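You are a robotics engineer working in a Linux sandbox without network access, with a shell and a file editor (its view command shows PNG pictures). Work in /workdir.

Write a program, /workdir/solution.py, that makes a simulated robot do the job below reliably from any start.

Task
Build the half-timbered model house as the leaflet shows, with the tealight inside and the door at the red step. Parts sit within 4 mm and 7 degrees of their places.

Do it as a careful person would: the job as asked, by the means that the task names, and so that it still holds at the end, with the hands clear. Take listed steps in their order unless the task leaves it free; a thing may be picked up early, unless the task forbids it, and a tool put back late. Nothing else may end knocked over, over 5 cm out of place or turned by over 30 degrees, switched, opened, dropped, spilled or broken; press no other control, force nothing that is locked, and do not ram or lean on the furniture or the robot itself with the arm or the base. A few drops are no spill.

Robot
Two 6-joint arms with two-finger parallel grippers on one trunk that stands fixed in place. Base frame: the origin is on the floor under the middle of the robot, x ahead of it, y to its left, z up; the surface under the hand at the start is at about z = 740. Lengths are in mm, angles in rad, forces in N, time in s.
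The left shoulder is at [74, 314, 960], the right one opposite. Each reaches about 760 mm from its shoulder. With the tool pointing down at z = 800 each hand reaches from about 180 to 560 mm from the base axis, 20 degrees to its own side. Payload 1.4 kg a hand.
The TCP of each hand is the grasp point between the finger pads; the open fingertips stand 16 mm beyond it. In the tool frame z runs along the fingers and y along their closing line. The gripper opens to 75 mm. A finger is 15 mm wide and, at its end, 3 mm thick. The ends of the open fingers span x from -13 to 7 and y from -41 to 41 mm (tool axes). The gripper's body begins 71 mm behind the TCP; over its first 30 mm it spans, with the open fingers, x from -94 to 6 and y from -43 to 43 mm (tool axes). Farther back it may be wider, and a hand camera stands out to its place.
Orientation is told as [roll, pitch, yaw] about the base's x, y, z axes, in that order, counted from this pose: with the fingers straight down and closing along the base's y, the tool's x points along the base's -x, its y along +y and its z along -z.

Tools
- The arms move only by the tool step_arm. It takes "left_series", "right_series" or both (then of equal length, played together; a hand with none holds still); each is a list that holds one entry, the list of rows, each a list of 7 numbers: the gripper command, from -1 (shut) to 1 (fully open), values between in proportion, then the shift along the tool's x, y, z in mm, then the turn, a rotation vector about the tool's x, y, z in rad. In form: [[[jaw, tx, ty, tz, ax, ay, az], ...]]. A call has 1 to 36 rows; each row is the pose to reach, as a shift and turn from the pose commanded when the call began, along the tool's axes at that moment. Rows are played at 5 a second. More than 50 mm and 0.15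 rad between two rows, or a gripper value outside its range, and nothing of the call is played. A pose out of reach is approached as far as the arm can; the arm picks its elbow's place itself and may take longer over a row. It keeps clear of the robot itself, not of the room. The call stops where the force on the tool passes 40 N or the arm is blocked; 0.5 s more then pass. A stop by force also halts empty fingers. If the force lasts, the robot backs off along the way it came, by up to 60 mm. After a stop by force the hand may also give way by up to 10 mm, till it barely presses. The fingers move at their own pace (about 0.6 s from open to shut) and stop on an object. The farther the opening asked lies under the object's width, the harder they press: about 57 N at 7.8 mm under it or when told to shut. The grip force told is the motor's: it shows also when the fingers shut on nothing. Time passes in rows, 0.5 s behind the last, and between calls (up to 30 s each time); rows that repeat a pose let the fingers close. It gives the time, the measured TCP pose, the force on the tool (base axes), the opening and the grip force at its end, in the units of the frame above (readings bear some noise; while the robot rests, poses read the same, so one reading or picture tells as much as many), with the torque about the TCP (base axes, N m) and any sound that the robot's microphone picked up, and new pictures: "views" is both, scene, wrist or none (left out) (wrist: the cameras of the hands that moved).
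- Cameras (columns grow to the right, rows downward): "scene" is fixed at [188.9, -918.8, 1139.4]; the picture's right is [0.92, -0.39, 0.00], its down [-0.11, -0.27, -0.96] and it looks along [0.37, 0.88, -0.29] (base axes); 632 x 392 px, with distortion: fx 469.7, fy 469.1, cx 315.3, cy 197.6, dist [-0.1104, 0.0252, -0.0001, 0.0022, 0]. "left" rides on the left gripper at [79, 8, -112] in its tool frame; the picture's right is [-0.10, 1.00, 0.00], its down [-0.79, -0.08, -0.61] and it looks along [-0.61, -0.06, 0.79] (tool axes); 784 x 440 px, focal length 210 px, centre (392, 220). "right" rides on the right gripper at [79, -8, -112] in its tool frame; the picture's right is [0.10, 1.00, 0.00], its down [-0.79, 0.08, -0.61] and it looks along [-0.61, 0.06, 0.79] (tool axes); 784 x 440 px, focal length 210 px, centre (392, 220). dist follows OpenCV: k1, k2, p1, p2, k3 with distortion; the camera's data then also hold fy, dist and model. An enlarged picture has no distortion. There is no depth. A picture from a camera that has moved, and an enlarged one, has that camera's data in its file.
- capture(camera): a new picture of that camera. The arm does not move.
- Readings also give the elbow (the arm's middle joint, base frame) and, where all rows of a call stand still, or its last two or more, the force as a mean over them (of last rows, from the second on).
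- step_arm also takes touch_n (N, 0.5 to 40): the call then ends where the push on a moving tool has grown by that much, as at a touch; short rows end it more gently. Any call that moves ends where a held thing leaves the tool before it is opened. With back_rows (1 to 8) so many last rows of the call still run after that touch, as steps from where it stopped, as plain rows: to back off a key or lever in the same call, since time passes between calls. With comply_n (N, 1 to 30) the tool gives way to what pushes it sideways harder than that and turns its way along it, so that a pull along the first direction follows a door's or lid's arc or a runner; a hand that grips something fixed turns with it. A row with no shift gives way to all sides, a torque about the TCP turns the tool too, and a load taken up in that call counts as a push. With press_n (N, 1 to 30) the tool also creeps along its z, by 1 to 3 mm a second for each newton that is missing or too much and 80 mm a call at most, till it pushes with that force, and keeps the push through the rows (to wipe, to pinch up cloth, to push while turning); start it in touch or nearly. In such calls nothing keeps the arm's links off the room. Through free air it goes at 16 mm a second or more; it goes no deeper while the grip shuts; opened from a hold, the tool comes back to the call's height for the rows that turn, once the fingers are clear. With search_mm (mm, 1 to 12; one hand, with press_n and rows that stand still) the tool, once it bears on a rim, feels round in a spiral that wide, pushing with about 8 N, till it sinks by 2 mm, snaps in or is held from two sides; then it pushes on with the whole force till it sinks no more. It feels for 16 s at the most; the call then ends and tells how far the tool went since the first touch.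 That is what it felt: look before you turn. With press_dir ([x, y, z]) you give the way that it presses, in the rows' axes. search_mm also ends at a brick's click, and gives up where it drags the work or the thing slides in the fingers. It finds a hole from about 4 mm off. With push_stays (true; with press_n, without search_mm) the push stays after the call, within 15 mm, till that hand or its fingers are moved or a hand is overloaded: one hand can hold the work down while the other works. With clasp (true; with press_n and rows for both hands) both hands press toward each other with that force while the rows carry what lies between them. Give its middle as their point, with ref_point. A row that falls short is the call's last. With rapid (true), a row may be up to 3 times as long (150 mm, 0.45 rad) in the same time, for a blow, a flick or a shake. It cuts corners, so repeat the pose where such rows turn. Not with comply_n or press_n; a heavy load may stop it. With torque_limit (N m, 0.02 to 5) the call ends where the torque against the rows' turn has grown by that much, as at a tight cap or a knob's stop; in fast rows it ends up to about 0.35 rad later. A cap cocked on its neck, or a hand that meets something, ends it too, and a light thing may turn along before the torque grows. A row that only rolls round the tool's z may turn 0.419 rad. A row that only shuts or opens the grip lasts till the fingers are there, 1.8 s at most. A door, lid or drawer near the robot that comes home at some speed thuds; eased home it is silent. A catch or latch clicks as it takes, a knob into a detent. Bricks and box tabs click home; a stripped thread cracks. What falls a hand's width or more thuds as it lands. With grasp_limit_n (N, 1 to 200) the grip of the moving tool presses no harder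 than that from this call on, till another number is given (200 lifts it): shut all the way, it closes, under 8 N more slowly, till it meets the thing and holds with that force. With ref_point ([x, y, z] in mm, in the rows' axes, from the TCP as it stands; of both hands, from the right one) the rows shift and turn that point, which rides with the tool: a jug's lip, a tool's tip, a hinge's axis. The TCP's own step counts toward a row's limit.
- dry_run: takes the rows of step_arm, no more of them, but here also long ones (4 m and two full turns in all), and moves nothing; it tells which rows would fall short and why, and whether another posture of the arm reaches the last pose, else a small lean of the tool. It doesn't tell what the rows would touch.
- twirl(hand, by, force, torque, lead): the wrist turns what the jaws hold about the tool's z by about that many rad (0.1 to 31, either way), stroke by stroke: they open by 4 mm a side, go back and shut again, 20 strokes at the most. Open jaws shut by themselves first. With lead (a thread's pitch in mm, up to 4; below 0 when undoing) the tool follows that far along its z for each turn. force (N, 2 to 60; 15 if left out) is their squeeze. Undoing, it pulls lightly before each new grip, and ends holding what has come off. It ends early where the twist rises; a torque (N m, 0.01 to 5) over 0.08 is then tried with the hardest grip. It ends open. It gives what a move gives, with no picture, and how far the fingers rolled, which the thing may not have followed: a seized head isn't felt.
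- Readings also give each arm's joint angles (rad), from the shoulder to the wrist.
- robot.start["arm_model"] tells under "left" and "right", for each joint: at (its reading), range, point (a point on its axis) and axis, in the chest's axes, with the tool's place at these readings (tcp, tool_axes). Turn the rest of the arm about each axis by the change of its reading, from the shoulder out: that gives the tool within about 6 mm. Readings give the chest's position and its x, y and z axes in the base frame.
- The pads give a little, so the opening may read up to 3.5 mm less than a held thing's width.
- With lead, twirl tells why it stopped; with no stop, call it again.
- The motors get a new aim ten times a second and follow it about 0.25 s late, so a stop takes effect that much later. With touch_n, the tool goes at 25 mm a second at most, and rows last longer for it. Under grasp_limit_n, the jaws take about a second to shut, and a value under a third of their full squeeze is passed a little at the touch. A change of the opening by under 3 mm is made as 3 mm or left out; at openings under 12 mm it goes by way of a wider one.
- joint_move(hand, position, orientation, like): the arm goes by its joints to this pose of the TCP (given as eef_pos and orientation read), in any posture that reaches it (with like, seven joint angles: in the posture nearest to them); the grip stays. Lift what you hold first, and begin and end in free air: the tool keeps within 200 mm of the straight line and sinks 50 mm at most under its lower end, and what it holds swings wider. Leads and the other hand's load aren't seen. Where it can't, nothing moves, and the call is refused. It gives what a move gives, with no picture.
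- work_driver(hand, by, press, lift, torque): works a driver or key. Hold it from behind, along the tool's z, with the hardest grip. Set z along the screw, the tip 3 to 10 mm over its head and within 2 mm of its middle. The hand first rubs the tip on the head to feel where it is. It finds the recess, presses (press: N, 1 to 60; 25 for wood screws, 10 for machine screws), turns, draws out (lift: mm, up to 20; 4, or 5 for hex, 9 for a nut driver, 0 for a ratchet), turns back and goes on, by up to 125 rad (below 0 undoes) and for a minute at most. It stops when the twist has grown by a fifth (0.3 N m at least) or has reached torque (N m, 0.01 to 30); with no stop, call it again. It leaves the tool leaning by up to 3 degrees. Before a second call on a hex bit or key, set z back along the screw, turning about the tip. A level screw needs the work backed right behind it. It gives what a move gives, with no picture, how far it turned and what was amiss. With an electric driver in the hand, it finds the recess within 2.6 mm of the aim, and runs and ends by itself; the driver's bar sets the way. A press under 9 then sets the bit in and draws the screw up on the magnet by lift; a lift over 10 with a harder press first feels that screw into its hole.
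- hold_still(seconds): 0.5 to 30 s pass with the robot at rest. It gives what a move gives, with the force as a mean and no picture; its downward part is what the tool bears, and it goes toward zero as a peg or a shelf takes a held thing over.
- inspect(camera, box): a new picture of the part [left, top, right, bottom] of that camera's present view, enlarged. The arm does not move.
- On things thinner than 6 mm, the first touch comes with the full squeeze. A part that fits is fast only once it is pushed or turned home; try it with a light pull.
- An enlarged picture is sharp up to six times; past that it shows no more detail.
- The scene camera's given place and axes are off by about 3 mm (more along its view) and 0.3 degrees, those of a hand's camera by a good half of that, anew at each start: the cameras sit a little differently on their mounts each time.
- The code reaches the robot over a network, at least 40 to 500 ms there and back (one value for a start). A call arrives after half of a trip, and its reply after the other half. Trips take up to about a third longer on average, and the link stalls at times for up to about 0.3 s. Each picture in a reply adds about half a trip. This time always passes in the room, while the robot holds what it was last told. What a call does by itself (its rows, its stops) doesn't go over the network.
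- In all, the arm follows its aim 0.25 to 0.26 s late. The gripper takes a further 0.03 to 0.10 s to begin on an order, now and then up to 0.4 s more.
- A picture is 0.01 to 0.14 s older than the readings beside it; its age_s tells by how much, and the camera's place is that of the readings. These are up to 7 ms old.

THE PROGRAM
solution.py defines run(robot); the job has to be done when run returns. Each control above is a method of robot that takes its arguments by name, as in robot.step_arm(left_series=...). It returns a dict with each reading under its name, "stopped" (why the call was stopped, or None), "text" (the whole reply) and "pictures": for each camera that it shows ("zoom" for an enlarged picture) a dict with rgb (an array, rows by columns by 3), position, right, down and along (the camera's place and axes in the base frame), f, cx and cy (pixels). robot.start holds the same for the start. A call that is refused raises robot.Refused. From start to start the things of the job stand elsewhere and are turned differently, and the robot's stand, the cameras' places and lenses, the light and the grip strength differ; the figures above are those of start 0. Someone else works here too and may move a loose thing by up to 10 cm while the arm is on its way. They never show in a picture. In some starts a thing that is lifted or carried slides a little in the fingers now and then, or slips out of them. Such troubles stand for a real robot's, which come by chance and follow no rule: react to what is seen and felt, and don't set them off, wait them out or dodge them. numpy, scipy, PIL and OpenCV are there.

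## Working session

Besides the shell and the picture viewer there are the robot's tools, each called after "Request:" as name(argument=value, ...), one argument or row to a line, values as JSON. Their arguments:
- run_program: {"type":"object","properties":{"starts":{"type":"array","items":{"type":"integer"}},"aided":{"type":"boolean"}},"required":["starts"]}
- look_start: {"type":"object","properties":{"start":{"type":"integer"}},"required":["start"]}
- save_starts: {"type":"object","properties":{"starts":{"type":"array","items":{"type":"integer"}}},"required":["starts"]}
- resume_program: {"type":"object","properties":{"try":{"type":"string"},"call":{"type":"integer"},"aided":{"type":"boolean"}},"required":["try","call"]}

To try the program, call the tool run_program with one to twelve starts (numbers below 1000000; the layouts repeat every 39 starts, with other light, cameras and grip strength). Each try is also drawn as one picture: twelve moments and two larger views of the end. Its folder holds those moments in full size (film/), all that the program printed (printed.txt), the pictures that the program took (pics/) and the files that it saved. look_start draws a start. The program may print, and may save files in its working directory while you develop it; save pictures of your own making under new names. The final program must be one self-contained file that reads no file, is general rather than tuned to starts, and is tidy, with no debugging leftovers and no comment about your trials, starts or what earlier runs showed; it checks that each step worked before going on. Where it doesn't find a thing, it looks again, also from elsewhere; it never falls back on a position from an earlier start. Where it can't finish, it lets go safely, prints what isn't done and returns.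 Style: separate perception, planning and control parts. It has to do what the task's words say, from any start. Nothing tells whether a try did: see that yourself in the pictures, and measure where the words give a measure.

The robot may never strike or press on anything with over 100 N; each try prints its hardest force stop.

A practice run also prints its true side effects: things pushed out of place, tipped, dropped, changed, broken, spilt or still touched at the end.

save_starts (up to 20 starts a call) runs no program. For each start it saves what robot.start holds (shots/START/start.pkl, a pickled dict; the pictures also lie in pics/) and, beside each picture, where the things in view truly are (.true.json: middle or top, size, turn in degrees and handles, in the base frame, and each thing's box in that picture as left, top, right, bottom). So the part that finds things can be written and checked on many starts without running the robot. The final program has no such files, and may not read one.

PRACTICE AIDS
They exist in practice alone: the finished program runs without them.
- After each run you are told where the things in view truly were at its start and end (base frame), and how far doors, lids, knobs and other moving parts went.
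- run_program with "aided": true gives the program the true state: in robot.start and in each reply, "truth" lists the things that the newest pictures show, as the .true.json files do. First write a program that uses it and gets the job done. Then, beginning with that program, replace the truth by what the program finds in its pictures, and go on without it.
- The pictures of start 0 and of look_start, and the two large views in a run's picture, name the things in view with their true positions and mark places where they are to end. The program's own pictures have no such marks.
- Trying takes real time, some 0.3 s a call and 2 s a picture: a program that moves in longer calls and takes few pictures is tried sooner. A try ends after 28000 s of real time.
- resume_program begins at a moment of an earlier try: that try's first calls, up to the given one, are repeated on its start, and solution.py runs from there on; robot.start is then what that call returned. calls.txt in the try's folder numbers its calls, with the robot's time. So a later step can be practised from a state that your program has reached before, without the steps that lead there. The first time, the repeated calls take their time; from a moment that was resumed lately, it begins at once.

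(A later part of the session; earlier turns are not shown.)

```bash
cd /workdir && cat src/00_head.py src/10_geometry.py src/20_parts.py src/25_arm.py
```

```text
"""Builds the half-timbered model house with two camera-guided arms."""

import os

os.environ.setdefault("OPENBLAS_NUM_THREADS", "1")

import contextlib
import functools
import itertools

import cv2
import numpy as np
from scipy.optimize import linear_sum_assignment
from scipy.sparse.csgraph import dijkstra
from scipy.spatial.transform import Rotation

# ======================================================================
# Geometry: poses are 4 x 4 matrices, lengths mm, angles rad
# ======================================================================

DEG = np.pi / 180
UP = np.array([0.0, 0.0, 1.0])


def rot_about(axis, angle):
    i, j = (axis + 1) % 3, (axis + 2) % 3
    out = np.zeros(np.shape(angle) + (3, 3))
    out[..., axis, axis] = 1
    out[..., i, i] = out[..., j, j] = np.cos(angle)
    out[..., j, i] = np.sin(angle)
    out[..., i, j] = -out[..., j, i]
    return out


rot_x, rot_y, rot_z = (functools.partial(rot_about, axis) for axis in range(3))


def rot_exp(vector):
    return cv2.Rodrigues(np.array(vector, float))[0]


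def rot_log(matrix):
    return Rotation.from_matrix(matrix).as_rotvec()


def pose(position=(0, 0, 0), rotation=np.eye(3)):
    """One pose, or a stack of them; most functions here take either."""
    out = np.zeros(np.broadcast_shapes(np.shape(position)[:-1], rotation.shape[:-2]) + (4, 4))
    out[..., :3, :3], out[..., :3, 3], out[..., 3, 3] = rotation, position, 1
    return out


def flat_pose(x, y, z, yaw):
    return pose((x, y, z), rot_z(yaw))


def inverse(t):
    back = np.swapaxes(t[..., :3, :3], -1, -2)
    return pose(-(back @ t[..., :3, 3:])[..., 0], back)


def apply(t, points):
    moved = np.asarray(points, float) @ np.swapaxes(t[..., :3, :3], -1, -2)
    return moved + (t[..., None, :3, 3] if np.ndim(points) > 1 else t[..., :3, 3])


def shifted(t, offset):
    return pose(t[..., :3, 3] + offset, t[..., :3, :3])


def turned_about(t, point, rotation):
    return pose(point, rotation) @ shifted(t, -np.asarray(point))


def twist_pose(twist):
    """The pose of a small motion given as shift and rotation vector."""
    return pose(twist[:3], rot_exp(twist[3:]))


def pose_twist(t):
    return np.r_[t[:3, 3], rot_log(t[:3, :3])]


def blend(a, b, share):
    turn = rot_exp(share * rot_log(a[:3, :3].T @ b[:3, :3]))
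    return pose(a[:3, 3] + share * (b[:3, 3] - a[:3, 3]), a[:3, :3] @ turn)


def gap(a, b):
    """Distance and angle between two poses."""
    cos = (np.trace(a[:3, :3].T @ b[:3, :3]) - 1) / 2
    return np.linalg.norm(a[:3, 3] - b[:3, 3]), np.arccos(np.clip(cos, -1, 1))


def skew(v):
    return np.array([[0, -v[2], v[1]], [v[2], 0, -v[0]], [-v[1], v[0], 0]])


def adjoint(t):
    """Takes a twist in the frame t to the frame that t is given in."""
    out = np.zeros((6, 6))
    out[:3, :3] = out[3:, 3:] = t[:3, :3]
    out[:3, 3:] = skew(t[:3, 3]) @ t[:3, :3]
    return out


def yaw_of(t):
    return np.arctan2(t[1, 0] - t[0, 1], t[0, 0] + t[1, 1])


def wrap(angle, period=2 * np.pi):
    return (angle + period / 2) % period - period / 2


def unit(v):
    return v / np.maximum(np.linalg.norm(v, axis=-1, keepdims=True), 1e-12)


def spread(*deviations):
    """A diagonal covariance."""
    return np.diag(np.square(np.hstack(deviations).astype(float)))


class Solid:
    """A convex body spanned between two outlines with equally many corners."""

    def __init__(self, lower, upper, colour):
        n = len(lower)
        self.corners = np.vstack([lower, upper]).astype(float)
        self.colour = colour
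        faces = [list(range(n)), list(range(n, 2 * n))]
        faces += [[i, (i + 1) % n, n + (i + 1) % n, n + i] for i in range(n)]
        middle = self.corners.mean(0)
        planes, self.faces = [], faces
        for face in faces:
            ring = self.corners[face] - self.corners[face].mean(0)
            normal = unit(np.cross(ring, np.roll(ring, -1, 0)).sum(0))
            normal *= np.sign(normal @ (self.corners[face].mean(0) - middle))
            planes.append(np.r_[normal, (self.corners[face] @ normal).max()])
        self.planes = np.array(planes)
        self.edges = []  # two corners and the two faces that meet there
        for i in range(n):
            j = (i + 1) % n
            self.edges += [(i, j, 0, 2 + i), (n + i, n + j, 1, 2 + i), (j, n + j, 2 + i, 2 + j)]


def prism(outline, low, high, colour, axis=2):
    """An outline in the other two axes, drawn out along one axis."""
    outline = np.array(outline, float)
    return Solid(np.insert(outline, axis, low, 1), np.insert(outline, axis, high, 1), colour)


def rectangle(x0, x1, y0, y1):
    return [(x0, y0), (x1, y0), (x1, y1), (x0, y1)]


def circle(radius, x=0.0, y=0.0, sides=16):
    angles = np.arange(sides) * 2 * np.pi / sides
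    radius = radius * (1 + (np.pi / sides) ** 2 / 3)
    return np.c_[x + radius * np.cos(angles), y + radius * np.sin(angles)]


def block(x0, x1, y0, y1, z0, z1, colour):
    return prism(rectangle(x0, x1, y0, y1), z0, z1, colour)


def taper(lower, upper, z0, z1, colour):
    return Solid(np.insert(np.array(lower, float), 2, z0, 1),
                 np.insert(np.array(upper, float), 2, z1, 1), colour)


class Shape:
    """A union of solids, with points along the edges that a camera can see on it."""

    def __init__(self, solids):
        self.solids = solids
        self.planes = np.vstack([s.planes for s in solids])
        counts = [len(s.planes) for s in solids]
        self.first = np.r_[0, np.cumsum(counts)[:-1]]
        self.colours = np.array([s.colour for s in solids])
        self.corners = np.vstack([s.corners for s in solids])
        self.low, self.high = self.corners.min(0), self.corners.max(0)
        self.middle = (self.low + self.high) / 2
        self.radius = np.linalg.norm(self.corners - self.middle, axis=1).max()

    def depths(self, points):
        """How far each point lies outside each solid (a lower bound; below 0 inside)."""
        heights = points @ self.planes[:, :3].T - self.planes[:, 3]
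        return np.maximum.reduceat(heights, self.first, axis=1)

    def cast(self, origin, rays):
        """Where rays first meet the shape, in ray lengths, and the colour there."""
        slope = (rays @ self.planes[:, :3].T).astype(np.float32)
        slope[np.abs(slope) < 1e-9] = 1e-9
        reach = (self.planes[:, 3] - self.planes[:, :3] @ origin).astype(np.float32) / slope
        enter = np.maximum.reduceat(np.where(slope < 0, reach, -np.inf), self.first, axis=1)
        leave = np.minimum.reduceat(np.where(slope > 0, reach, np.inf), self.first, axis=1)
        enter[(enter > leave) | (enter < 0)] = np.inf
        nearest = enter.argmin(1)
        return enter[np.arange(len(rays)), nearest], self.colours[nearest]

    def outline(self):
        """Edge points: place, direction, the normals beside them and the length that each stands for."""
        rows = []
        for solid in self.solids:
            for a, b, left, right in solid.edges:
                span = solid.corners[b] - solid.corners[a]
                length = np.linalg.norm(span)
                if length < 0.5:
                    continue
                count = max(1, int(length / 0.8))
                points = solid.corners[a] + np.outer((np.arange(count) + 0.5) / count, span)
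                same = np.r_[span / length, solid.planes[left, :3], solid.planes[right, :3], length / count]
                rows.append(np.c_[points, np.tile(same, (count, 1))])
        rows = np.vstack(rows)
        across = np.cross(rows[:, 3:6], rows[:, 6:9])
        buried = np.ones(len(rows), bool)
        for angle in (np.arange(8) + 0.5) * np.pi / 4:
            probe = rows[:, :3] + 0.2 * (np.cos(angle) * rows[:, 6:9] + np.sin(angle) * across)
            buried &= self.depths(probe).min(1) < 0
        rows = rows[~buried]
        _, single = np.unique(np.round(rows[:, :3] / 0.25 + 0.137), axis=0, return_index=True)
        return rows[np.sort(single)]

    def probes(self):
        """Points along the edges, close enough together to find where two shapes meet."""
        points = [np.linspace(s.corners[a], s.corners[b], int(np.linalg.norm(s.corners[a] - s.corners[b]) / 7) + 2)
                  for s in self.solids for a, b, _, _ in s.edges]
        points = np.unique(np.round(np.vstack(points), 1), axis=0)
        return points[self.depths(points).min(1) > -0.5]

    def skin(self):
        """Points strewn over the surface: place, normal, colour and the area that each stands for."""
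        rng, rows = np.random.default_rng(0), []
        for solid in self.solids:
            for face, plane in zip(solid.faces, solid.planes):
                first, *rest = solid.corners[face]
                for b, c in zip(rest, rest[1:]):
                    area = np.linalg.norm(np.cross(b - first, c - first)) / 2
                    count = int(area / 25) + 1
                    points = rng.dirichlet([1, 1, 1], count) @ np.array([first, b, c])
                    rows.append(np.c_[points, np.tile(np.r_[plane[:3], solid.colour, area / count], (count, 1))])
        rows = np.vstack(rows)
        return rows[self.depths(rows[:, :3] + 0.005 * rows[:, 3:6]).min(1) > 0]

    def cover(self):
        """A few points that stand for the whole surface."""
        points = np.vstack([self.corners, self.probes, self.skin[:, :3]])
        return points[np.unique(np.floor(points / 16), axis=0, return_index=True)[1]]


class Group:
    """Shapes that are taken as one rigid body, each with its pose in the group's frame."""

    def __init__(self, members):
        self.members = members
        self.corners = np.vstack([apply(place, shape.corners) for shape, place in members])

    def posed(self, place):
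        return [(shape, place @ inner) for shape, inner in self.members]

    def gather(self, name, vectors):
        """The members' rows of this name in the group's frame; the last column tells the member."""
        blocks = []
        for number, (shape, place) in enumerate(self.members):
            rows = getattr(shape, name).copy()
            for k in range(0, 3 * vectors + 3, 3):
                rows[:, k:k + 3] = rows[:, k:k + 3] @ place[:3, :3].T
            rows[:, :3] += place[:3, 3]
            blocks.append(np.c_[rows, np.full(len(rows), number)])
        return np.vstack(blocks)

    def outline(self):
        return self.gather("outline", 3)

    def skin(self):
        return self.gather("skin", 1)
# ======================================================================
# The kit: what each part looks like, where it can be held, where it goes
# ======================================================================

COLOURS = {
    "unknown": (0, 0, 0), "hand": (30, 30, 30), "table": (70, 86, 64), "wood": (150, 115, 76),
    "stone": (82, 77, 71), "red": (108, 40, 31), "brass": (110, 78, 20), "dark": (14, 11, 9),
    "timber": (52, 37, 29), "plaster": (135, 130, 118), "brick": (104, 62, 45),
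    "green": (40, 80, 55), "blue": (38, 67, 117), "yellow": (157, 137, 71),
}
(UNKNOWN, HAND, TABLE, WOOD, STONE, RED, BRASS, DARK, TIMBER, PLASTER, BRICK, GREEN, BLUE,
 YELLOW) = range(len(COLOURS))

TABLE_Z = 740.0
BOARD_Z = 25.0
FRAME_Z = BOARD_Z + 78.0
GABLE_Z = FRAME_Z + 14.5
RIDGE_Z = GABLE_Z + 66.0
CHIMNEY_Z = RIDGE_Z + 22.0
SOCKETS = [(x, y) for x in (-75, 0, 75) for y in (-45, 45)]
ROOT_HALF = np.sqrt(0.5)


class Kind:
    """A kind of thing. A hold is a pad point, the closing direction, the width and a cost."""

    def __init__(self, name, solids, hull=None, turns=1, holds=(), depth=0.0, stand=0.0):
        self.name = name
        self.shape = Shape(solids)
        self.hull = self.shape if hull is None else Shape(hull)
        self.turns = [flat_pose(0, 0, 0, 2 * np.pi * k / turns) for k in range(turns)]
        self.holds = holds
        self.depth = depth  # how far it is guided, along its own z, on the way into its place
        self.stand = stand  # height of its origin over the table when it stands upright


def bar(a, b, width):
    """The outline of a strip between two points."""
    a, b = np.array(a, float), np.array(b, float)
    side = unit(np.array([a[1] - b[1], b[0] - a[0]])) * width / 2
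    return [a - side, b - side, b + side, a + side]


def plinth_kind():
    hull = [block(-105, 105, -75, 75, 0, 12.5, STONE), block(-88.6, 88.6, -58.5, 58.5, 12.5, BOARD_Z, WOOD),
            block(-60.5, -15, -73.3, -58.5, 12.5, 21.5, RED)]
    outer, inner = circle(23.1, sides=14), circle(19.7, sides=14)
    ring = [prism([outer[k - 1], outer[k], inner[k], inner[k - 1]], BOARD_Z, 28, BRASS) for k in range(14)]
    holes = [block(x - 5.55, x + 5.55, y - 5.55, y + 5.55, BOARD_Z - 0.3, BOARD_Z + 0.02, DARK)
             for x, y in SOCKETS]
    return Kind("plinth", hull + ring + holes, hull + [prism(circle(23.1, sides=8), BOARD_Z, 28, BRASS)])


def tealight_kind():
    body = prism(circle(19, sides=32), 0, 17.8, PLASTER)
    flame = [taper(circle(2.9, sides=10), circle(3.9, sides=10), 17.8, 22.5, BRASS),
             taper(circle(3.9, sides=10), circle(1.1, sides=10), 22.5, 32.5, BRASS)]
    hull = [prism(circle(18.8, sides=12), 0, 17.8, PLASTER), block(-3.5, 3.5, -3.5, 3.5, 17.8, 33, BRASS)]
    holds = [((0, 0, z), angle, 38, cost) for angle in np.arange(12) * np.pi / 12
             for z, cost in ((16.0, 0.0), (19.0, 0.6))]
    return Kind("tealight", [body] + flame, hull, 12, holds, 3.0)


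def post_kind(name, peg, corner):
    if corner:
        body = [(-10, 6, -10, 6), (6, 10, -10, -3.6), (-10, -3.6, 6, 10), (3.6, 10, 3.6, 10)]
    else:
        body = [(-6, 6, -3.6, 3.6), (-10, 10, 3.6, 10), (-10, 10, -10, -3.6)]
    tenon = block(-5, 5, -5, 5, -10, 0, WOOD)
    top = 78 + peg
    solids = [block(*sides, 0, 78, TIMBER) for sides in body] + [
        tenon, prism(circle(4, sides=12), 78, top - 2, WOOD),
        taper(circle(4, sides=12), circle(2.7, sides=12), top - 2, top, WOOD)]
    hull = [block(-10, 10, -10, 10, 0, 78, TIMBER), tenon, prism(circle(4, sides=6), 78, top, WOOD)]
    holds = [((0, 0, z), angle, 20, cost) for angle in (0, np.pi / 2) for z, cost in ((60, 0.0), (68, 0.2))]
    return Kind(name, solids, hull, 1 if corner else 2, holds, 10.0, 10.0)


def panel_kind(name, half, ground, prints):
    solids = [block(-half, half, -2.98, 2.98, 0, 77, WOOD), block(0.02 - half, half - 0.02, -3, 3, 0.02, 76.98, ground)]
    solids += [prism(outline, -3.01 - 0.01 * k, 3.01 + 0.01 * k, colour, 1)
               for k, (outline, colour) in enumerate(prints)]
    holds = [((x, 0, z), np.pi / 2, 6, abs(x) / 40 + cost) for x in (0, -8, 8, -15, 15)
             for z, cost in ((62, 0.0), (69, 0.4))]
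    return Kind(name, solids, [block(-half, half, -3, 3, 0, 77, ground)], 2, holds, 78.0)


def braces(half):
    return [(bar((-half * side, 2.5), (half * side, 74.5), 5.6), TIMBER) for side in (-1, 1)]


def frame_kind():
    beams = [block(-85, 85, 35, 55, 0, 14.5, TIMBER), block(-85, 85, -55, -35, 0, 14.5, TIMBER)]
    beams += [block(x - 10, x + 10, -35, 35, 0, 14.5, TIMBER) for x in (-75, 0, 75)]
    holes = [prism(circle(4.55, x, y, 12), 14.2, 14.52, DARK) for x, y in SOCKETS]
    holds = [((0, y, z), 0, 20, abs(y) / 20 + cost) for y in (0, -12, 12) for z, cost in ((11.5, 0.0), (14.5, 0.6))]
    return Kind("timber frame", beams + holes, beams, 2, holds, 26.0)


def gable_kind():
    beam = block(-10, 10, -80, 80, 0, 12, TIMBER)
    wall = prism([(-70, 12), (70, 12), (16, 66), (-16, 66)], -4, 4, PLASTER, 0)
    extras, prints = [], [rectangle(-3.3, 3.3, 12, 65.98), rectangle(-40, 40, 34, 39.8)]
    for s in (-1, 1):
        extras.append(prism([(7.5 * s, 66), (16 * s, 66), (7.5 * s, 74.3)], -4, 4, TIMBER, 0))
        extras.append(prism([(70 * s, 12), (80 * s, 12), (75 * s, 17)], -10, 10, TIMBER, 0))
        prints.append([(60.3 * s, 12), (69.9 * s, 12), (15.9 * s, 65.98), (6.3 * s, 65.98)])
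    prints = [prism(outline, -4.02, 4.02, TIMBER, 0) for outline in prints]
    holds = [((0, 0, z), 0, 8, cost) for z, cost in ((50, 0.0), (58, 0.3))]
    return Kind("gable", [beam, wall] + extras + prints, [beam, wall] + extras, 2, holds, 11.5)


def ridge_kind():
    hull = [block(-100, 100, -6.9, 6.9, 0, 22, TIMBER),
            taper(rectangle(-68, 68, -6, 6), rectangle(-70.4, 70.4, -6, 6), -6, 0, TIMBER),
            block(-4, 4, -4, 4, 22, 30, WOOD)]
    tip = taper(rectangle(-4, 4, -4, 4), rectangle(-2.8, 2.8, -2.8, 2.8), 30, 32, WOOD)
    holds = [((0, 0, z), np.pi / 2, 13.8, cost) for z, cost in ((12, 0.0), (17, 0.3))]
    holds += [((0, 0, z), 0, 8, cost) for z, cost in ((32.5, 1.2), (34.5, 1.6))]
    return Kind("ridge beam", hull + [tip], hull + [tip], 2, holds, 8.3, 6.0)


def roof_kind():
    def at(x, up, back=0.0):
        """A point of the dormer, up its front and back from it."""
        return x, -25.6 + ROOT_HALF * (up + back), 6 + ROOT_HALF * (up - back)

    def pane(half, low, high, proud, colour):
        outline = rectangle(-half, half, low, high)
        return Solid([at(*p, -proud) for p in outline], [at(*p, 0.2) for p in outline], colour)

    front = [(-13.1, 29.5), (13.1, 29.5), (0, 41.9)]
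    hull = [block(-100, 100, -42.75, 42.75, 0, 6, RED),
            prism([at(0, 0)[1:], at(0, 29.5)[1:], at(0, 29.5, 29.5)[1:]], -13.1, 13.1, PLASTER, 0),
            Solid([at(*p, 0.05) for p in front], [at(*p, p[1]) for p in front], RED)]
    prints = [Solid([at(*p) for p in front], [at(*p, 0.05) for p in front], PLASTER),
              pane(7.8, 7.7, 27.4, 0.02, TIMBER), pane(6.0, 9.5, 25.6, 0.04, YELLOW)]
    holds = [((0, -4.7, z), 0, 26.2, cost) for z, cost in ((16.5, 0.0), (19, 0.4))]
    return Kind("roof half", hull + prints, hull, 1, holds, 7.0, 5.5)


def chimney_kind():
    solids = [block(-11.8, 11.8, -11.8, 11.8, 0, 34.5, BRICK), block(-13.7, 13.7, -13.7, 13.7, 34.5, 37.5, STONE)]
    holds = [((0, 0, z), angle, 27.4, cost) for angle in (0, np.pi / 2) for z, cost in ((29, 0.0),)]
    return Kind("chimney", solids, solids, 4, holds, 10.0)


PLINTH, TEALIGHT, FRAME = plinth_kind(), tealight_kind(), frame_kind()
GABLE, RIDGE, ROOF, CHIMNEY = gable_kind(), ridge_kind(), roof_kind(), chimney_kind()
CORNER_POST, WALL_POST = post_kind("corner post", 26, True), post_kind("wall post", 14, False)
PLASTER_PANEL = panel_kind("plaster panel", 30.9, PLASTER,
                           braces(28.5) + [(rectangle(-30.85, 30.85, 35.5, 41), TIMBER)])
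BRICK_PANEL = panel_kind("brick panel", 38.45, BRICK, braces(36))
DOOR_PANEL = panel_kind("door panel", 30.9, PLASTER,
                        [(rectangle(-21, 21, 0.1, 66), TIMBER), (rectangle(-18, 18, 0.1, 63), GREEN)])
WINDOW_PANEL = panel_kind("window panel", 30.9, PLASTER,
                          [(rectangle(-24.7, 24.7, 25.5, 64), BLUE), (rectangle(-12.5, 12.5, 28.5, 61.5), YELLOW),
                           (rectangle(-30.85, 30.85, 20.5, 25.5), TIMBER)])
POST_RACK = Kind("post rack", [block(-75, 75, -48, 48, 0, 16, WOOD)])
PANEL_RACK = Kind("panel rack", [block(-100, 100, -60, 60, 0, 16.7, WOOD)])
RACK_DEPTH = 13.0
LOPSIDED = (PLINTH, ROOF, POST_RACK)  # these look nearly the same when turned half round
TABLE_TOP = Shape([block(-3000, 3000, -3000, 3000, TABLE_Z - 30, TABLE_Z, TABLE)])

RACKED = {
    POST_RACK: [(kind, flat_pose(x, y, 16, yaw * DEG)) for kind, x, y, yaw in (
        (CORNER_POST, -52, 26, 0), (CORNER_POST, 0, 26, -90), (CORNER_POST, 52, 26, 0),
        (CORNER_POST, -52, -26, -90), (WALL_POST, 0, -26, 0), (WALL_POST, 52, -26, -90))],
    PANEL_RACK: [(kind, pose((x, y, 4))) for kind, x, y in (
        (DOOR_PANEL, -54, -46), (WINDOW_PANEL, 54, -46), (PLASTER_PANEL, -54, 0),
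        (PLASTER_PANEL, 54, 0), (BRICK_PANEL, -54, 46), (BRICK_PANEL, 54, 46))],
}


def roof_seat(yaw):
    """A roof half lies on the gables' slopes with its eave against their stops."""
    eave = pose((0, -70, GABLE_Z + 12), rot_x(45 * DEG))
    return flat_pose(0, 0, 0, yaw) @ eave @ pose((0, 42.75, 0))


# The leaflet's steps: the parts of each, with their places on the plinth.
LEAFLET = [
    [(TEALIGHT, pose((0, 0, BOARD_Z)))],
    [(CORNER_POST, flat_pose(x, y, BOARD_Z, yaw * DEG))
     for x, y, yaw in ((-75, -45, 0), (75, -45, 90), (75, 45, 180), (-75, 45, -90))],
    [(WALL_POST, pose((0, y, BOARD_Z))) for y in (-45, 45)],
    [(PLASTER_PANEL, pose((x, 45, BOARD_Z))) for x in (-37.5, 37.5)],
    [(BRICK_PANEL, flat_pose(x, 0, BOARD_Z, 90 * DEG)) for x in (-75, 75)],
    [(WINDOW_PANEL, pose((37.5, -45, BOARD_Z))), (DOOR_PANEL, pose((-37.5, -45, BOARD_Z)))],
    [(FRAME, pose((0, 0, FRAME_Z)))],
    [(GABLE, pose((x, 0, GABLE_Z))) for x in (-75, 75)],
    [(RIDGE, pose((0, 0, RIDGE_Z)))],
    [(ROOF, roof_seat(yaw)) for yaw in (0, np.pi)],
    [(CHIMNEY, pose((0, 0, CHIMNEY_Z)))],
]
# ======================================================================
# The robot: kinematics and bodies. Side is +1 for the right arm, -1 for the left
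# ======================================================================

JOINT_LOW = np.array([-1.7, -0.9, 0.44, -1.52, 0.3, -2.04])
JOINT_HIGH = np.array([1.7, 1.9, 2.7, 1.52, 2.84, 2.04])
UPPER_ARM, FOREARM, ELBOW_SET, WRIST, WRIST_SKEW = 264.0, 245.0, 60.0, 73.5, 0.0058
TCP = np.array([44.0, 0.0, 166.8])
FINGERS_DOWN = np.diag([-1.0, 1.0, -1.0])
PAD = 8.0  # from the TCP to the middle of the part of the fingers that grips
FULL_OPENING = 75.0


def arm_base(side):
    return np.array([60.0, -300.0 * side, 960.0])


def chain(q, side):
    """A point on each joint's axis, the axes, and the tool's pose."""
    turn = rot_z(side * q[..., 0])
    points, axes = [arm_base(side) + 0 * turn[..., 0]], [side * turn[..., 2]]
    point = points[0] + 20 * turn[..., 0]
    for angle, link in ((q[..., 1], (0, 0, UPPER_ARM)), (q[..., 2], (-ELBOW_SET, 0, FOREARM)),
                        (q[..., 3] + WRIST_SKEW, (0, 0, WRIST))):
        points.append(point)
        axes.append(turn[..., 1])
        turn = turn @ rot_y(angle)
        point = point + turn @ link
    axes.append(side * turn[..., 0])
    turn = turn @ rot_x(side * (q[..., 4] - np.pi / 2))
    axes.append(side * turn[..., 2])
    turn = turn @ rot_z(side * q[..., 5])
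    return np.stack(points + [point, point], -2), np.stack(axes, -2), pose(point + turn @ TCP, turn)


def forward(q, side):
    return chain(q, side)[2]


def tool_jacobian(q, side):
    """Speed and spin of the TCP for each joint, in the base's axes."""
    points, axes, tool = chain(q, side)
    return np.vstack([np.cross(axes, tool[:3, 3] - points).T, axes.T])


def joints_for(tools, side):
    """Joint angles for tool poses; a pose out of reach gets a straight elbow."""
    turn = tools[..., :3, :3]
    centre = tools[..., :3, 3] - turn @ TCP - arm_base(side)
    swing = np.arctan2(centre[..., 1], centre[..., 0])
    cos, sin = np.cos(swing)[..., None], np.sin(swing)[..., None]
    outward = cos * turn[..., 0, :] + sin * turn[..., 1, :]
    across = cos * turn[..., 1, :] - sin * turn[..., 0, :]
    pitch = np.arctan2(outward[..., 2], turn[..., 2, 2]) % (2 * np.pi)
    cos, sin = np.cos(pitch), np.sin(pitch)
    first = cos[..., None] * outward - sin[..., None] * turn[..., 2, :]
    tilt = np.arcsin(np.clip(-across[..., 2], -1, 1))
    roll = np.arctan2(-first[..., 1], first[..., 0])
    out = np.hypot(centre[..., 0], centre[..., 1]) - 20 - WRIST * sin
    up = centre[..., 2] - WRIST * cos
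    lower = np.hypot(FOREARM, ELBOW_SET)
    bend_cos = (out ** 2 + up ** 2 - UPPER_ARM ** 2 - lower ** 2) / (2 * UPPER_ARM * lower)
    bend = np.arccos(np.clip(bend_cos, -1, 1))
    shoulder = np.arctan2(out, up) - np.arctan2(lower * np.sin(bend), UPPER_ARM + lower * np.cos(bend))
    elbow = bend + np.arctan2(ELBOW_SET, FOREARM)
    return np.stack([side * swing, shoulder, elbow, pitch - shoulder - elbow - WRIST_SKEW,
                     side * tilt + np.pi / 2, side * roll], -1)


def joint_room(q):
    """How far the joints stay from the limits that they work well within (below 0: beyond)."""
    return np.minimum(q - JOINT_LOW, JOINT_HIGH - q).min(-1)


def finger_shape(sign, grow=0.0):
    sections = [(16 + grow, -7, 7, 3), (0, -17, 7.5, 6.5), (-27, -41, 9, 13), (-48, -76, 10, 21), (-62, -96, 10, 25)]
    outlines = [rectangle(x0 - grow, x1 + grow, -sign * grow, sign * (thick + grow)) for _, x0, x1, thick in sections]
    return Shape([taper(outlines[k + 1], outlines[k], sections[k + 1][0], sections[k][0], HAND)
                  for k in range(len(sections) - 1)])


FINGERS = {sign: finger_shape(sign) for sign in (-1, 1)}
FINGER_SHADES = {sign: finger_shape(sign, 1.5) for sign in (-1, 1)}
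PALM = Shape([block(-96, 10, -48, 48, -92, -62, HAND), prism(circle(30, -44, 0, 8), -167, -92, HAND),
              block(-92, -68, -25, 25, -122, -92, HAND)])
CAMERA_MOUNT = Shape([block(72, 102, -23, 23, -138, -106, HAND), block(-20, 72, -15, 15, -133, -117, HAND)])


def hand_bodies(opening, fingers=FINGERS):
    """The hand's shapes with their poses in the tool's frame; the fingers come first."""
    return [(fingers[s], pose((0, s * opening / 2, 0))) for s in (-1, 1)] + [(PALM, np.eye(4)), (CAMERA_MOUNT, np.eye(4))]


def link_balls(points):
    """Centres of balls that cover the arm between its joints, from the shoulder to the wrist."""
    shares = np.r_[np.arange(0, 2, 0.2), 2, 2.5, 3]
    return np.maximum(1 - np.abs(shares[:, None] - np.arange(4)), 0) @ points[..., 1:5, :]
```

```bash
cd /workdir && cat src/30_vision.py src/35_search.py
```

```text
# ======================================================================
# Perception: fitting a known shape to the edges in a picture
# ======================================================================

LOG_COLOURS = np.log(np.array(list(COLOURS.values()), float) + 10)


class Picture:
    """A pinhole picture; pixel coordinates count from the middle of the first pixel."""

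    def __init__(self, data):
        self.rgb = np.ascontiguousarray(data["rgb"])
        self.f = float(data["f"])
        self.centre = np.array([data["cx"], data["cy"]]) - 0.5
        self.size = np.array(self.rgb.shape[1::-1])
        axes = np.c_[data["right"], data["down"], data["along"]]
        self.told = pose(data["position"], Rotation.from_matrix(axes).as_matrix())
        self.logs = cv2.GaussianBlur(np.log(self.rgb.astype(np.float32) + 10), (0, 0), 0.7)

    def project(self, points):
        return self.f * points[..., :2] / np.maximum(points[..., 2:], 1e-3) + self.centre

    def rays(self, pixels):
        return np.c_[(pixels - self.centre) / self.f, np.ones(len(pixels))]

    def shows(self, pixels, margin=3):
        u, v = pixels[..., 0], pixels[..., 1]
        return (u > margin) & (v > margin) & (u < self.size[0] - 1 - margin) & (v < self.size[1] - 1 - margin)


def sample(image, pixels):
    grid = np.ascontiguousarray(pixels, np.float32)
    return cv2.remap(image, grid, None, cv2.INTER_LINEAR, borderMode=cv2.BORDER_REPLICATE)


def cast_scene(scene, rays):
    """Depth and colour along camera rays, for shapes posed in the camera's frame."""
    depth = np.full(len(rays), np.inf)
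    colour = np.full(len(rays), UNKNOWN)
    ways = unit(rays)
    for shape, place in scene:
        middle = apply(place, shape.middle)
        near = np.flatnonzero(middle @ middle - np.maximum(ways @ middle, 0) ** 2 < shape.radius ** 2)
        if len(near):
            reach, hit = shape.cast(inverse(place)[:3, 3], rays[near] @ place[:3, :3])
            first = reach < depth[near]
            depth[near[first]], colour[near[first]] = reach[first], hit[first]
    return depth, colour


class Edges:
    """The edge points of a group that a picture should show, and what it shows beside them."""

    def __init__(self, picture, group, place, others, count=500):
        rows = group.outline
        sight = rows[:, :3] - inverse(place)[:3, 3]
        left, right = (sight * rows[:, 6:9]).sum(1) < 0, (sight * rows[:, 9:12]).sum(1) < 0
        sharp = (rows[:, 6:9] * rows[:, 9:12]).sum(1) < 0.85
        points = apply(place, rows[:, :3])
        keep = np.where(sharp, left | right, left ^ right) & (points[:, 2] > 25)
        keep &= picture.shows(picture.project(points))
        rows, points = rows[keep], points[keep]
        pixels = picture.project(points)
        along = picture.project(points + rows[:, 3:6] @ place[:3, :3].T * 0.1) - pixels
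        lengths = np.linalg.norm(along, axis=1) * 10 * rows[:, 12]
        self.pitch = max(3.0, lengths.sum() / (2 * count))
        keep = np.diff(np.floor(np.r_[0, np.cumsum(lengths)] / self.pitch)) > 0
        rows, points, pixels, along = rows[keep], points[keep], pixels[keep], unit(along[keep])
        normals = np.c_[-along[:, 1], along[:, 0]]

        beside = np.vstack([pixels, pixels - 1.5 * normals, pixels + 1.5 * normals])
        depth, colour = cast_scene(group.posed(place) + others, picture.rays(beside))
        depth, colour = depth.reshape(3, -1), colour.reshape(3, -1)
        bend = np.abs(points[:, 2] / depth[1] + points[:, 2] / depth[2] - 2) * picture.f
        keep = (depth[0] > points[:, 2] - 0.4) & ((colour[1] != colour[2]) | (bend > 0.3))
        keep &= (colour[1:] != HAND).all(0)

        self.picture = picture
        self.rows, self.pixels, self.normals = rows[keep], pixels[keep], normals[keep]
        self.colours = colour[1:, keep]
        self.contrast = LOG_COLOURS[self.colours[1]] - LOG_COLOURS[self.colours[0]]
        self.contrast[(self.colours == UNKNOWN).any(0)] = 0
        points = points[keep]
        self.gradient = picture.f / points[:, 2:] * np.c_[
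            self.normals, -(self.normals * points[:, :2]).sum(1) / points[:, 2]] @ place[:3, :3]
        self.jacobian = np.c_[self.gradient, np.cross(self.rows[:, :3], self.gradient)]
        self.trust = np.clip(np.linalg.norm(self.contrast, axis=1) / 0.6, 0.35, 1.0)

    def evidence(self, reach):
        """How much the picture looks like each edge, from -reach to reach pixels across it."""
        steps = np.arange(-reach - 2, reach + 3)
        line = self.pixels[:, None] + steps[:, None] * self.normals[:, None]
        along = np.c_[self.normals[:, 1], -self.normals[:, 0]][:, None]
        profile = sum(sample(self.picture.logs, line + k * along) for k in (-2.4, -1.2, 0, 1.2, 2.4))
        change = (profile[:, 2:] - profile[:, :-2]) / 5
        change = (change[:, :-2] + 2 * change[:, 1:-1] + change[:, 2:]) / 3

        # Shade changes brightness but not hue, so the two are judged apart.
        bright = change.mean(2)
        hue = change - bright[..., None]
        want_bright = self.contrast.mean(1)
        want_hue = self.contrast - want_bright[:, None]
        hue_size = np.linalg.norm(want_hue, axis=1)[:, None]
        hue_match = np.einsum("nkc,nc->nk", hue, unit(want_hue))
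        sure = np.clip(np.abs(want_bright) / 0.6, 0, 1)[:, None]
        signed = bright * np.sign(want_bright)[:, None]
        strength = np.maximum(signed, -signed * (1 - sure))
        by_hue = np.clip(hue_size / 0.25, 0, 1)
        strength = np.maximum(strength * (1 - 0.6 * by_hue) + 2.5 * by_hue * hue_match, 0)
        strength *= self.picture.shows(line[:, 2:-2], 1)
        return strength


def find_peaks(strength, most=4):
    """The strongest local maxima of each row: sub-pixel offsets from its middle, and merits."""
    a, b, c = strength[:, :-2], strength[:, 1:-1], strength[:, 2:]
    height = np.where((b > a) & (b >= c), b, 0)
    order = np.argsort(-height, axis=1)[:, :most]
    a, b, c, height = (np.take_along_axis(v, order, 1) for v in (a, b, c, height))
    offset = order + 1 - strength.shape[1] // 2 + 0.5 * (a - c) / np.minimum(a - 2 * b + c, -1e-6)
    merit = height ** 2 / (height ** 2 + 0.07 ** 2) * np.sqrt(height / (height[:, :1] + 1e-6))
    return np.where(height > 0, offset, 1e3), merit


def search_twist(edges, covariance, mean, rng):
    """The small motion that lays the most edges on the picture's, by a narrowing random search."""
    root = np.linalg.cholesky(covariance + 1e-12 * np.eye(6))
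    sway = np.linalg.norm(edges.jacobian @ root, axis=1)
    reach = int(np.clip(3 * np.percentile(sway, 90) + 4, 6, 90))
    strength = edges.evidence(reach)
    crest = strength >= cv2.dilate(strength, np.ones((1, 5), np.uint8))
    merit = np.where(crest, strength ** 2 / (strength ** 2 + 0.1 ** 2), 0) * edges.trust[:, None]
    pick = np.arange(0, len(merit), max(1, len(merit) // 220))
    merit, effect, start = merit[pick], edges.jacobian[pick] @ root, edges.jacobian[pick] @ mean
    sizes, axes = np.linalg.eigh(effect.T @ effect / len(pick))
    steps = np.arange(merit.shape[1])
    tries = rng.normal(size=(2500, 6)) * 1.15
    tries[0] = 0
    blur = max(1.2, np.median(sway) / 3.5)
    while True:
        field = np.zeros((len(merit), len(steps) + 2))
        for k in range(-int(2.5 * blur), int(2.5 * blur) + 1):
            moved = merit[:, np.clip(steps + k, 0, len(steps) - 1)]
            field[:, 1:-1] = np.maximum(field[:, 1:-1], moved * np.exp(-0.5 * (k / blur) ** 2))
        for _ in range(2):
            at = np.clip(np.rint(tries @ effect.T + start).astype(int) + reach + 1, 0, len(steps) + 1)
            score = field[np.arange(len(pick)), at].mean(1) - 0.004 * (tries ** 2).sum(1)
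            best = tries[np.argsort(-score)[:60]]
            jitter = np.minimum(0.6 * blur / np.sqrt(np.maximum(sizes, 1e-9)), 0.45)
            tries = np.vstack([best, np.repeat(best, 14, 0) + rng.normal(size=(840, 6)) * jitter @ axes.T])
        if blur <= 1.2:
            return mean + root @ best[0]
        blur = max(1.2, blur / 1.8)


class Fit:
    """A shape's pose in the camera's frame, with what the edges alone tell of it."""

    def __init__(self, place, edges=None, information=None, pull=None, quality=0.0):
        self.place, self.edges, self.quality = place, edges, quality
        self.information, self.pull = information, pull  # for a twist in the shape's frame
        self.count = 0 if edges is None else len(edges.pixels)


def fit_edges(picture, group, guess, covariance, others, start=None):
    """Refines a guessed pose in the camera's frame, where the others may hide parts of the group."""
    rng = np.random.default_rng(0)
    prior = np.linalg.inv(covariance + np.diag([1e-6] * 3 + [1e-10] * 3))
    place = guess if start is None else start

    for stage in range(2 if start is None else 0):
        edges = Edges(picture, group, place, others)
        if len(edges.pixels) < 12:
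            return Fit(guess)
        room = covariance
        if stage:
            room = np.linalg.inv(prior + edges.jacobian.T @ edges.jacobian / len(edges.pixels) / 12)
        place = place @ twist_pose(search_twist(edges, room, np.zeros(6), rng))

    for widths in ((2.5, 1.8, 1.3), (1.3, 1.0, 0.8), (0.8, 0.8, 0.8)):
        edges = Edges(picture, group, place, others)
        if len(edges.pixels) < 12:
            return Fit(guess)
        offsets, merits = find_peaks(edges.evidence(7))
        drift = pose_twist(inverse(guess) @ place)
        twist = np.zeros(6)
        for width in widths:
            miss = offsets - (edges.jacobian @ twist)[:, None]
            odds = merits * np.exp(-0.5 * (miss / width) ** 2)
            share = odds / (odds.sum(1, keepdims=True) + 0.12)
            weight = edges.trust * min(1.0, edges.pitch / 12) / max(0.5, width * 0.6) ** 2
            information = edges.jacobian.T @ (edges.jacobian * (weight * share.sum(1))[:, None])
            pull = edges.jacobian.T @ (weight * (share * offsets).sum(1))
            twist = np.linalg.solve(information + prior, pull - prior @ drift)
        place = place @ twist_pose(twist)
    edges.miss, edges.match = (share * miss).sum(1) / (share.sum(1) + 1e-9), share.sum(1)
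    edges.found = (merits * np.exp(-0.5 * (miss / 1.2) ** 2)).max(1)
    quality = float(edges.found @ edges.trust / edges.trust.sum())
    return Fit(place, edges, information, pull - information @ twist, quality)
# ======================================================================
# Perception: finding things on the table by their colours
# ======================================================================

# Redness, blueness and brightness (logarithms, against the table's), and how far each may stray.
TINTS = {
    TABLE: ((0.00, 0.00, -0.10), (0.06, 0.07, 0.80)),
    WOOD: ((0.37, -0.11, 0.24), (0.06, 0.06, 0.50)),
    STONE: ((0.20, 0.14, -0.11), (0.045, 0.05, 0.35)),
    RED: ((0.90, -0.01, -0.17), (0.11, 0.08, 0.40)),
    BRASS: ((0.42, -0.52, -0.10), (0.10, 0.25, 0.50)),
    DARK: ((0.35, -0.05, -1.00), (0.14, 0.16, 0.50)),
    TIMBER: ((0.37, 0.04, -0.53), (0.08, 0.07, 0.40)),
    PLASTER: ((0.19, 0.13, 0.55), (0.045, 0.06, 0.40)),
    BRICK: ((0.58, -0.04, -0.07), (0.11, 0.07, 0.45)),
    GREEN: ((-0.36, -0.10, -0.25), (0.12, 0.07, 0.45)),
    BLUE: ((-0.24, 0.70, 0.00), (0.14, 0.16, 0.45)),
    YELLOW: ((0.30, -0.28, 0.48), (0.07, 0.15, 0.45)),
}
HIDDEN_MATCH = np.uint8(80)  # what a point counts for where it can't be seen


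def tints_of(logs):
    return np.stack([logs[..., 0] - logs[..., 1], logs[..., 2] - logs[..., 1], (logs[..., 0] + logs[..., 1] + logs[..., 2]) / 3], -1)


def table_tint(picture):
    """The tint of the green table top, which takes out a camera's colour cast."""
    tints = tints_of(picture.logs[::4, ::4]).reshape(-1, 3)
    greenness = -tints[:, 0] - tints[:, 1]
    tint = np.median(tints[greenness > np.percentile(greenness, 70)], 0)
    for _ in range(4):
        tint = np.median(tints[np.linalg.norm(tints[:, :2] - tint[:2], axis=1) < 0.12], 0)
    return tint


def silhouette(picture, bodies, grow=0):
    """The pixels that shapes cover, which are posed in the camera's frame."""
    mask = np.zeros(picture.size[::-1], np.uint8)
    for shape, place in bodies:
        for solid in shape.solids:
            corners = apply(place, solid.corners)
            if corners[:, 2].min() > 5:
                pixels = np.clip(picture.project(corners), -5000, 5000)
                cv2.fillConvexPoly(mask, cv2.convexHull(np.rint(pixels).astype(np.int32)), 1)
    return cv2.dilate(mask, np.ones((2 * grow + 1,) * 2, np.uint8)) > 0


class Template:
    """Coloured points on a group that rests on the table, and bare table around it."""

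    def __init__(self, group, rest, period, count=150):
        rng = np.random.default_rng(0)
        skin = group.skin
        points, normals = apply(rest, skin[:, :3]), skin[:, 3:6] @ rest[:3, :3].T
        odds = skin[:, 7] * (normals[:, 2] > -0.3) * np.where(normals[:, 2] > 0.5, 1.0, 0.6)
        for shape, place in group.posed(rest):
            odds *= shape.depths(apply(inverse(place), points + 0.3 * normals)).min(1) > 0
        colours = skin[:, 6].astype(int)
        odds /= np.sqrt(np.bincount(colours, odds)[colours] + 1e-9)
        chosen = np.searchsorted(np.cumsum(odds), (np.arange(count) + 0.5) / count * odds.sum())
        rim = cv2.convexHull(apply(rest, group.corners)[:, :2].astype(np.float32))[:, 0]
        sides = np.roll(rim, -1, 0) - rim
        lengths = np.linalg.norm(sides, axis=1)
        side = np.searchsorted(np.cumsum(lengths), (np.arange(count // 4) + 0.5) / (count // 4) * lengths.sum())
        outward = unit(np.c_[sides[side, 1], -sides[side, 0]])
        around = rim[side] + rng.random((len(side), 1)) * sides[side] + 7 * outward
        self.rest, self.period, self.count = rest, period, count
        points = np.vstack([points[chosen], np.c_[around, np.full(len(side), TABLE_Z)]])
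        self.points = np.float32(np.c_[points, np.ones(len(points))])
        self.normals = np.float32(np.vstack([normals[chosen], np.c_[outward, np.full(len(side), 0.3)]]))
        self.colours = np.int32(np.r_[colours[chosen], np.full(len(side), TABLE)])


class ColourView:
    """How well each pixel of a picture matches each colour of the kit, in 255ths."""

    def __init__(self, picture, tint):
        self.picture, self.camera, self.covered, self.marks = picture, None, None, None
        tints = cv2.split(tints_of(picture.logs) - tint.astype(np.float32))
        self.match = np.zeros((len(COLOURS),) + tints[0].shape, np.uint8)
        for colour, (means, strays) in TINTS.items():
            miss = sum(np.square((tint - mean) / stray) for tint, mean, stray in zip(tints, means, strays))
            self.match[colour] = 255 * np.exp(-0.25 * miss)
        self.bare = cv2.morphologyEx(self.match[TABLE], cv2.MORPH_CLOSE, np.ones((3, 3), np.uint8)) > 60
        self.match[TABLE] = 255 * self.bare

    def aim(self, camera, covered):
        """Takes the camera's pose, and the pixels that are explained already."""
        self.camera, self.covered = camera, covered
        marks = np.where(covered, HIDDEN_MATCH, self.match)
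        self.marks = np.pad(marks, ((0, 0), (1, 1), (1, 1)), constant_values=HIDDEN_MATCH)

    def scores(self, template, tries):
        """How well the template matches at each x, y and yaw."""
        cos, sin = np.cos(tries[:, 2]), np.sin(tries[:, 2])
        places = np.zeros((len(tries), 3, 4))
        places[:, 0, 0], places[:, 0, 1], places[:, 1, 0], places[:, 1, 1], places[:, 2, 2] = cos, -sin, sin, cos, 1
        places[:, :, 3] = np.c_[tries[:, :2], np.zeros(len(tries))] - self.camera[:3, 3]
        sight = np.einsum("nij,ni->nj", places[:, :, :3], unit(places[:, :, 3] + (0, 0, TABLE_Z)))
        weights = np.sqrt(np.maximum(np.float32(-sight) @ template.normals.T, 0))
        (cx, cy), f = self.picture.centre + 1.5, self.picture.f
        lens = np.float32(np.array([[f, 0, cx], [0, f, cy], [0, 0, 1]]) @ self.camera[:3, :3].T @ places)
        u, v, depth = (lens[:, k] @ template.points.T for k in range(3))
        depth = np.maximum(depth, 1)
        _, height, width = self.marks.shape
        spots = np.clip(v / depth, 0, height - 1).astype(np.int32) * width + np.clip(u / depth, 0, width - 1).astype(np.int32)
        match = self.marks.ravel()[spots + template.colours * (height * width)] * weights
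        on, around = (match[:, part].sum(1) / (255 * weights[:, part].sum(1) + 1e-6)
                      for part in (slice(template.count), slice(template.count, None)))
        return on * (0.3 + 0.7 * around)

    def seeds(self, template, rng):
        """Random poses that each lay one point of the template on a pixel of its colour."""
        bare = np.float32(self.bare[::2, ::2])
        amid_table = np.minimum(2 * cv2.blur(bare, (31, 31)), 1) ** 2 * (1 - bare)
        tries = []
        for colour in np.unique(template.colours[:template.count]):
            odds = np.cumsum(np.float32(self.match[colour, ::2, ::2]) ** 2 * amid_table * ~self.covered[::2, ::2], dtype=float)
            points = np.repeat(template.points[template.colours == colour], 40, 0)
            spots = np.minimum(np.searchsorted(odds, rng.random(len(points)) * odds[-1]), len(odds) - 1)
            rays = self.picture.rays(2.0 * np.c_[spots % bare.shape[1], spots // bare.shape[1]]) @ self.camera[:3, :3].T
            reach = (points[:, 2] - self.camera[2, 3]) / np.minimum(rays[:, 2], -0.05)
            hits = self.camera[:2, 3] + rays[:, :2] * reach[:, None]
            yaws = rng.random(len(points)) * 2 * np.pi
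            arms = (points[:, 0] + 1j * points[:, 1]) * np.exp(1j * yaws)
            tries.append(np.c_[hits[:, 0] - arms.real, hits[:, 1] - arms.imag, yaws])
        return np.vstack(tries)

    def search(self, template, allowed):
        """The best matching poses, among the positions that the function allows."""
        rng = np.random.default_rng(0)
        tries = self.seeds(template, rng)
        size = np.linalg.norm(template.points[:, :2], axis=1).max()
        for keep, step in ((24, 0.14), (14, 0.08), (10, 0.05), (8, 0.025), (3, 0.0)):
            tries = tries[allowed(tries[:, :2])]
            if not len(tries):
                return []
            scores, best = self.scores(template, tries), []
            while len(best) < keep and scores.max() > 0:
                top = scores.argmax()
                best.append(np.r_[tries[top], scores[top]])
                turned = np.abs(wrap(tries[:, 2] - tries[top, 2], template.period))
                scores[np.hypot(*(tries[:, :2] - tries[top, :2]).T) + size * turned < 0.5 * size] = 0
            best = np.array(best).reshape(-1, 4)
            jitter = rng.normal(size=(50 * len(best), 3)) * step * np.array([size, size, 1.5])
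            tries = np.vstack([best[:, :3], np.repeat(best[:, :3], 50, 0) + jitter])
        return [(score, flat_pose(x, y, 0, yaw) @ template.rest) for x, y, yaw, score in best]
```

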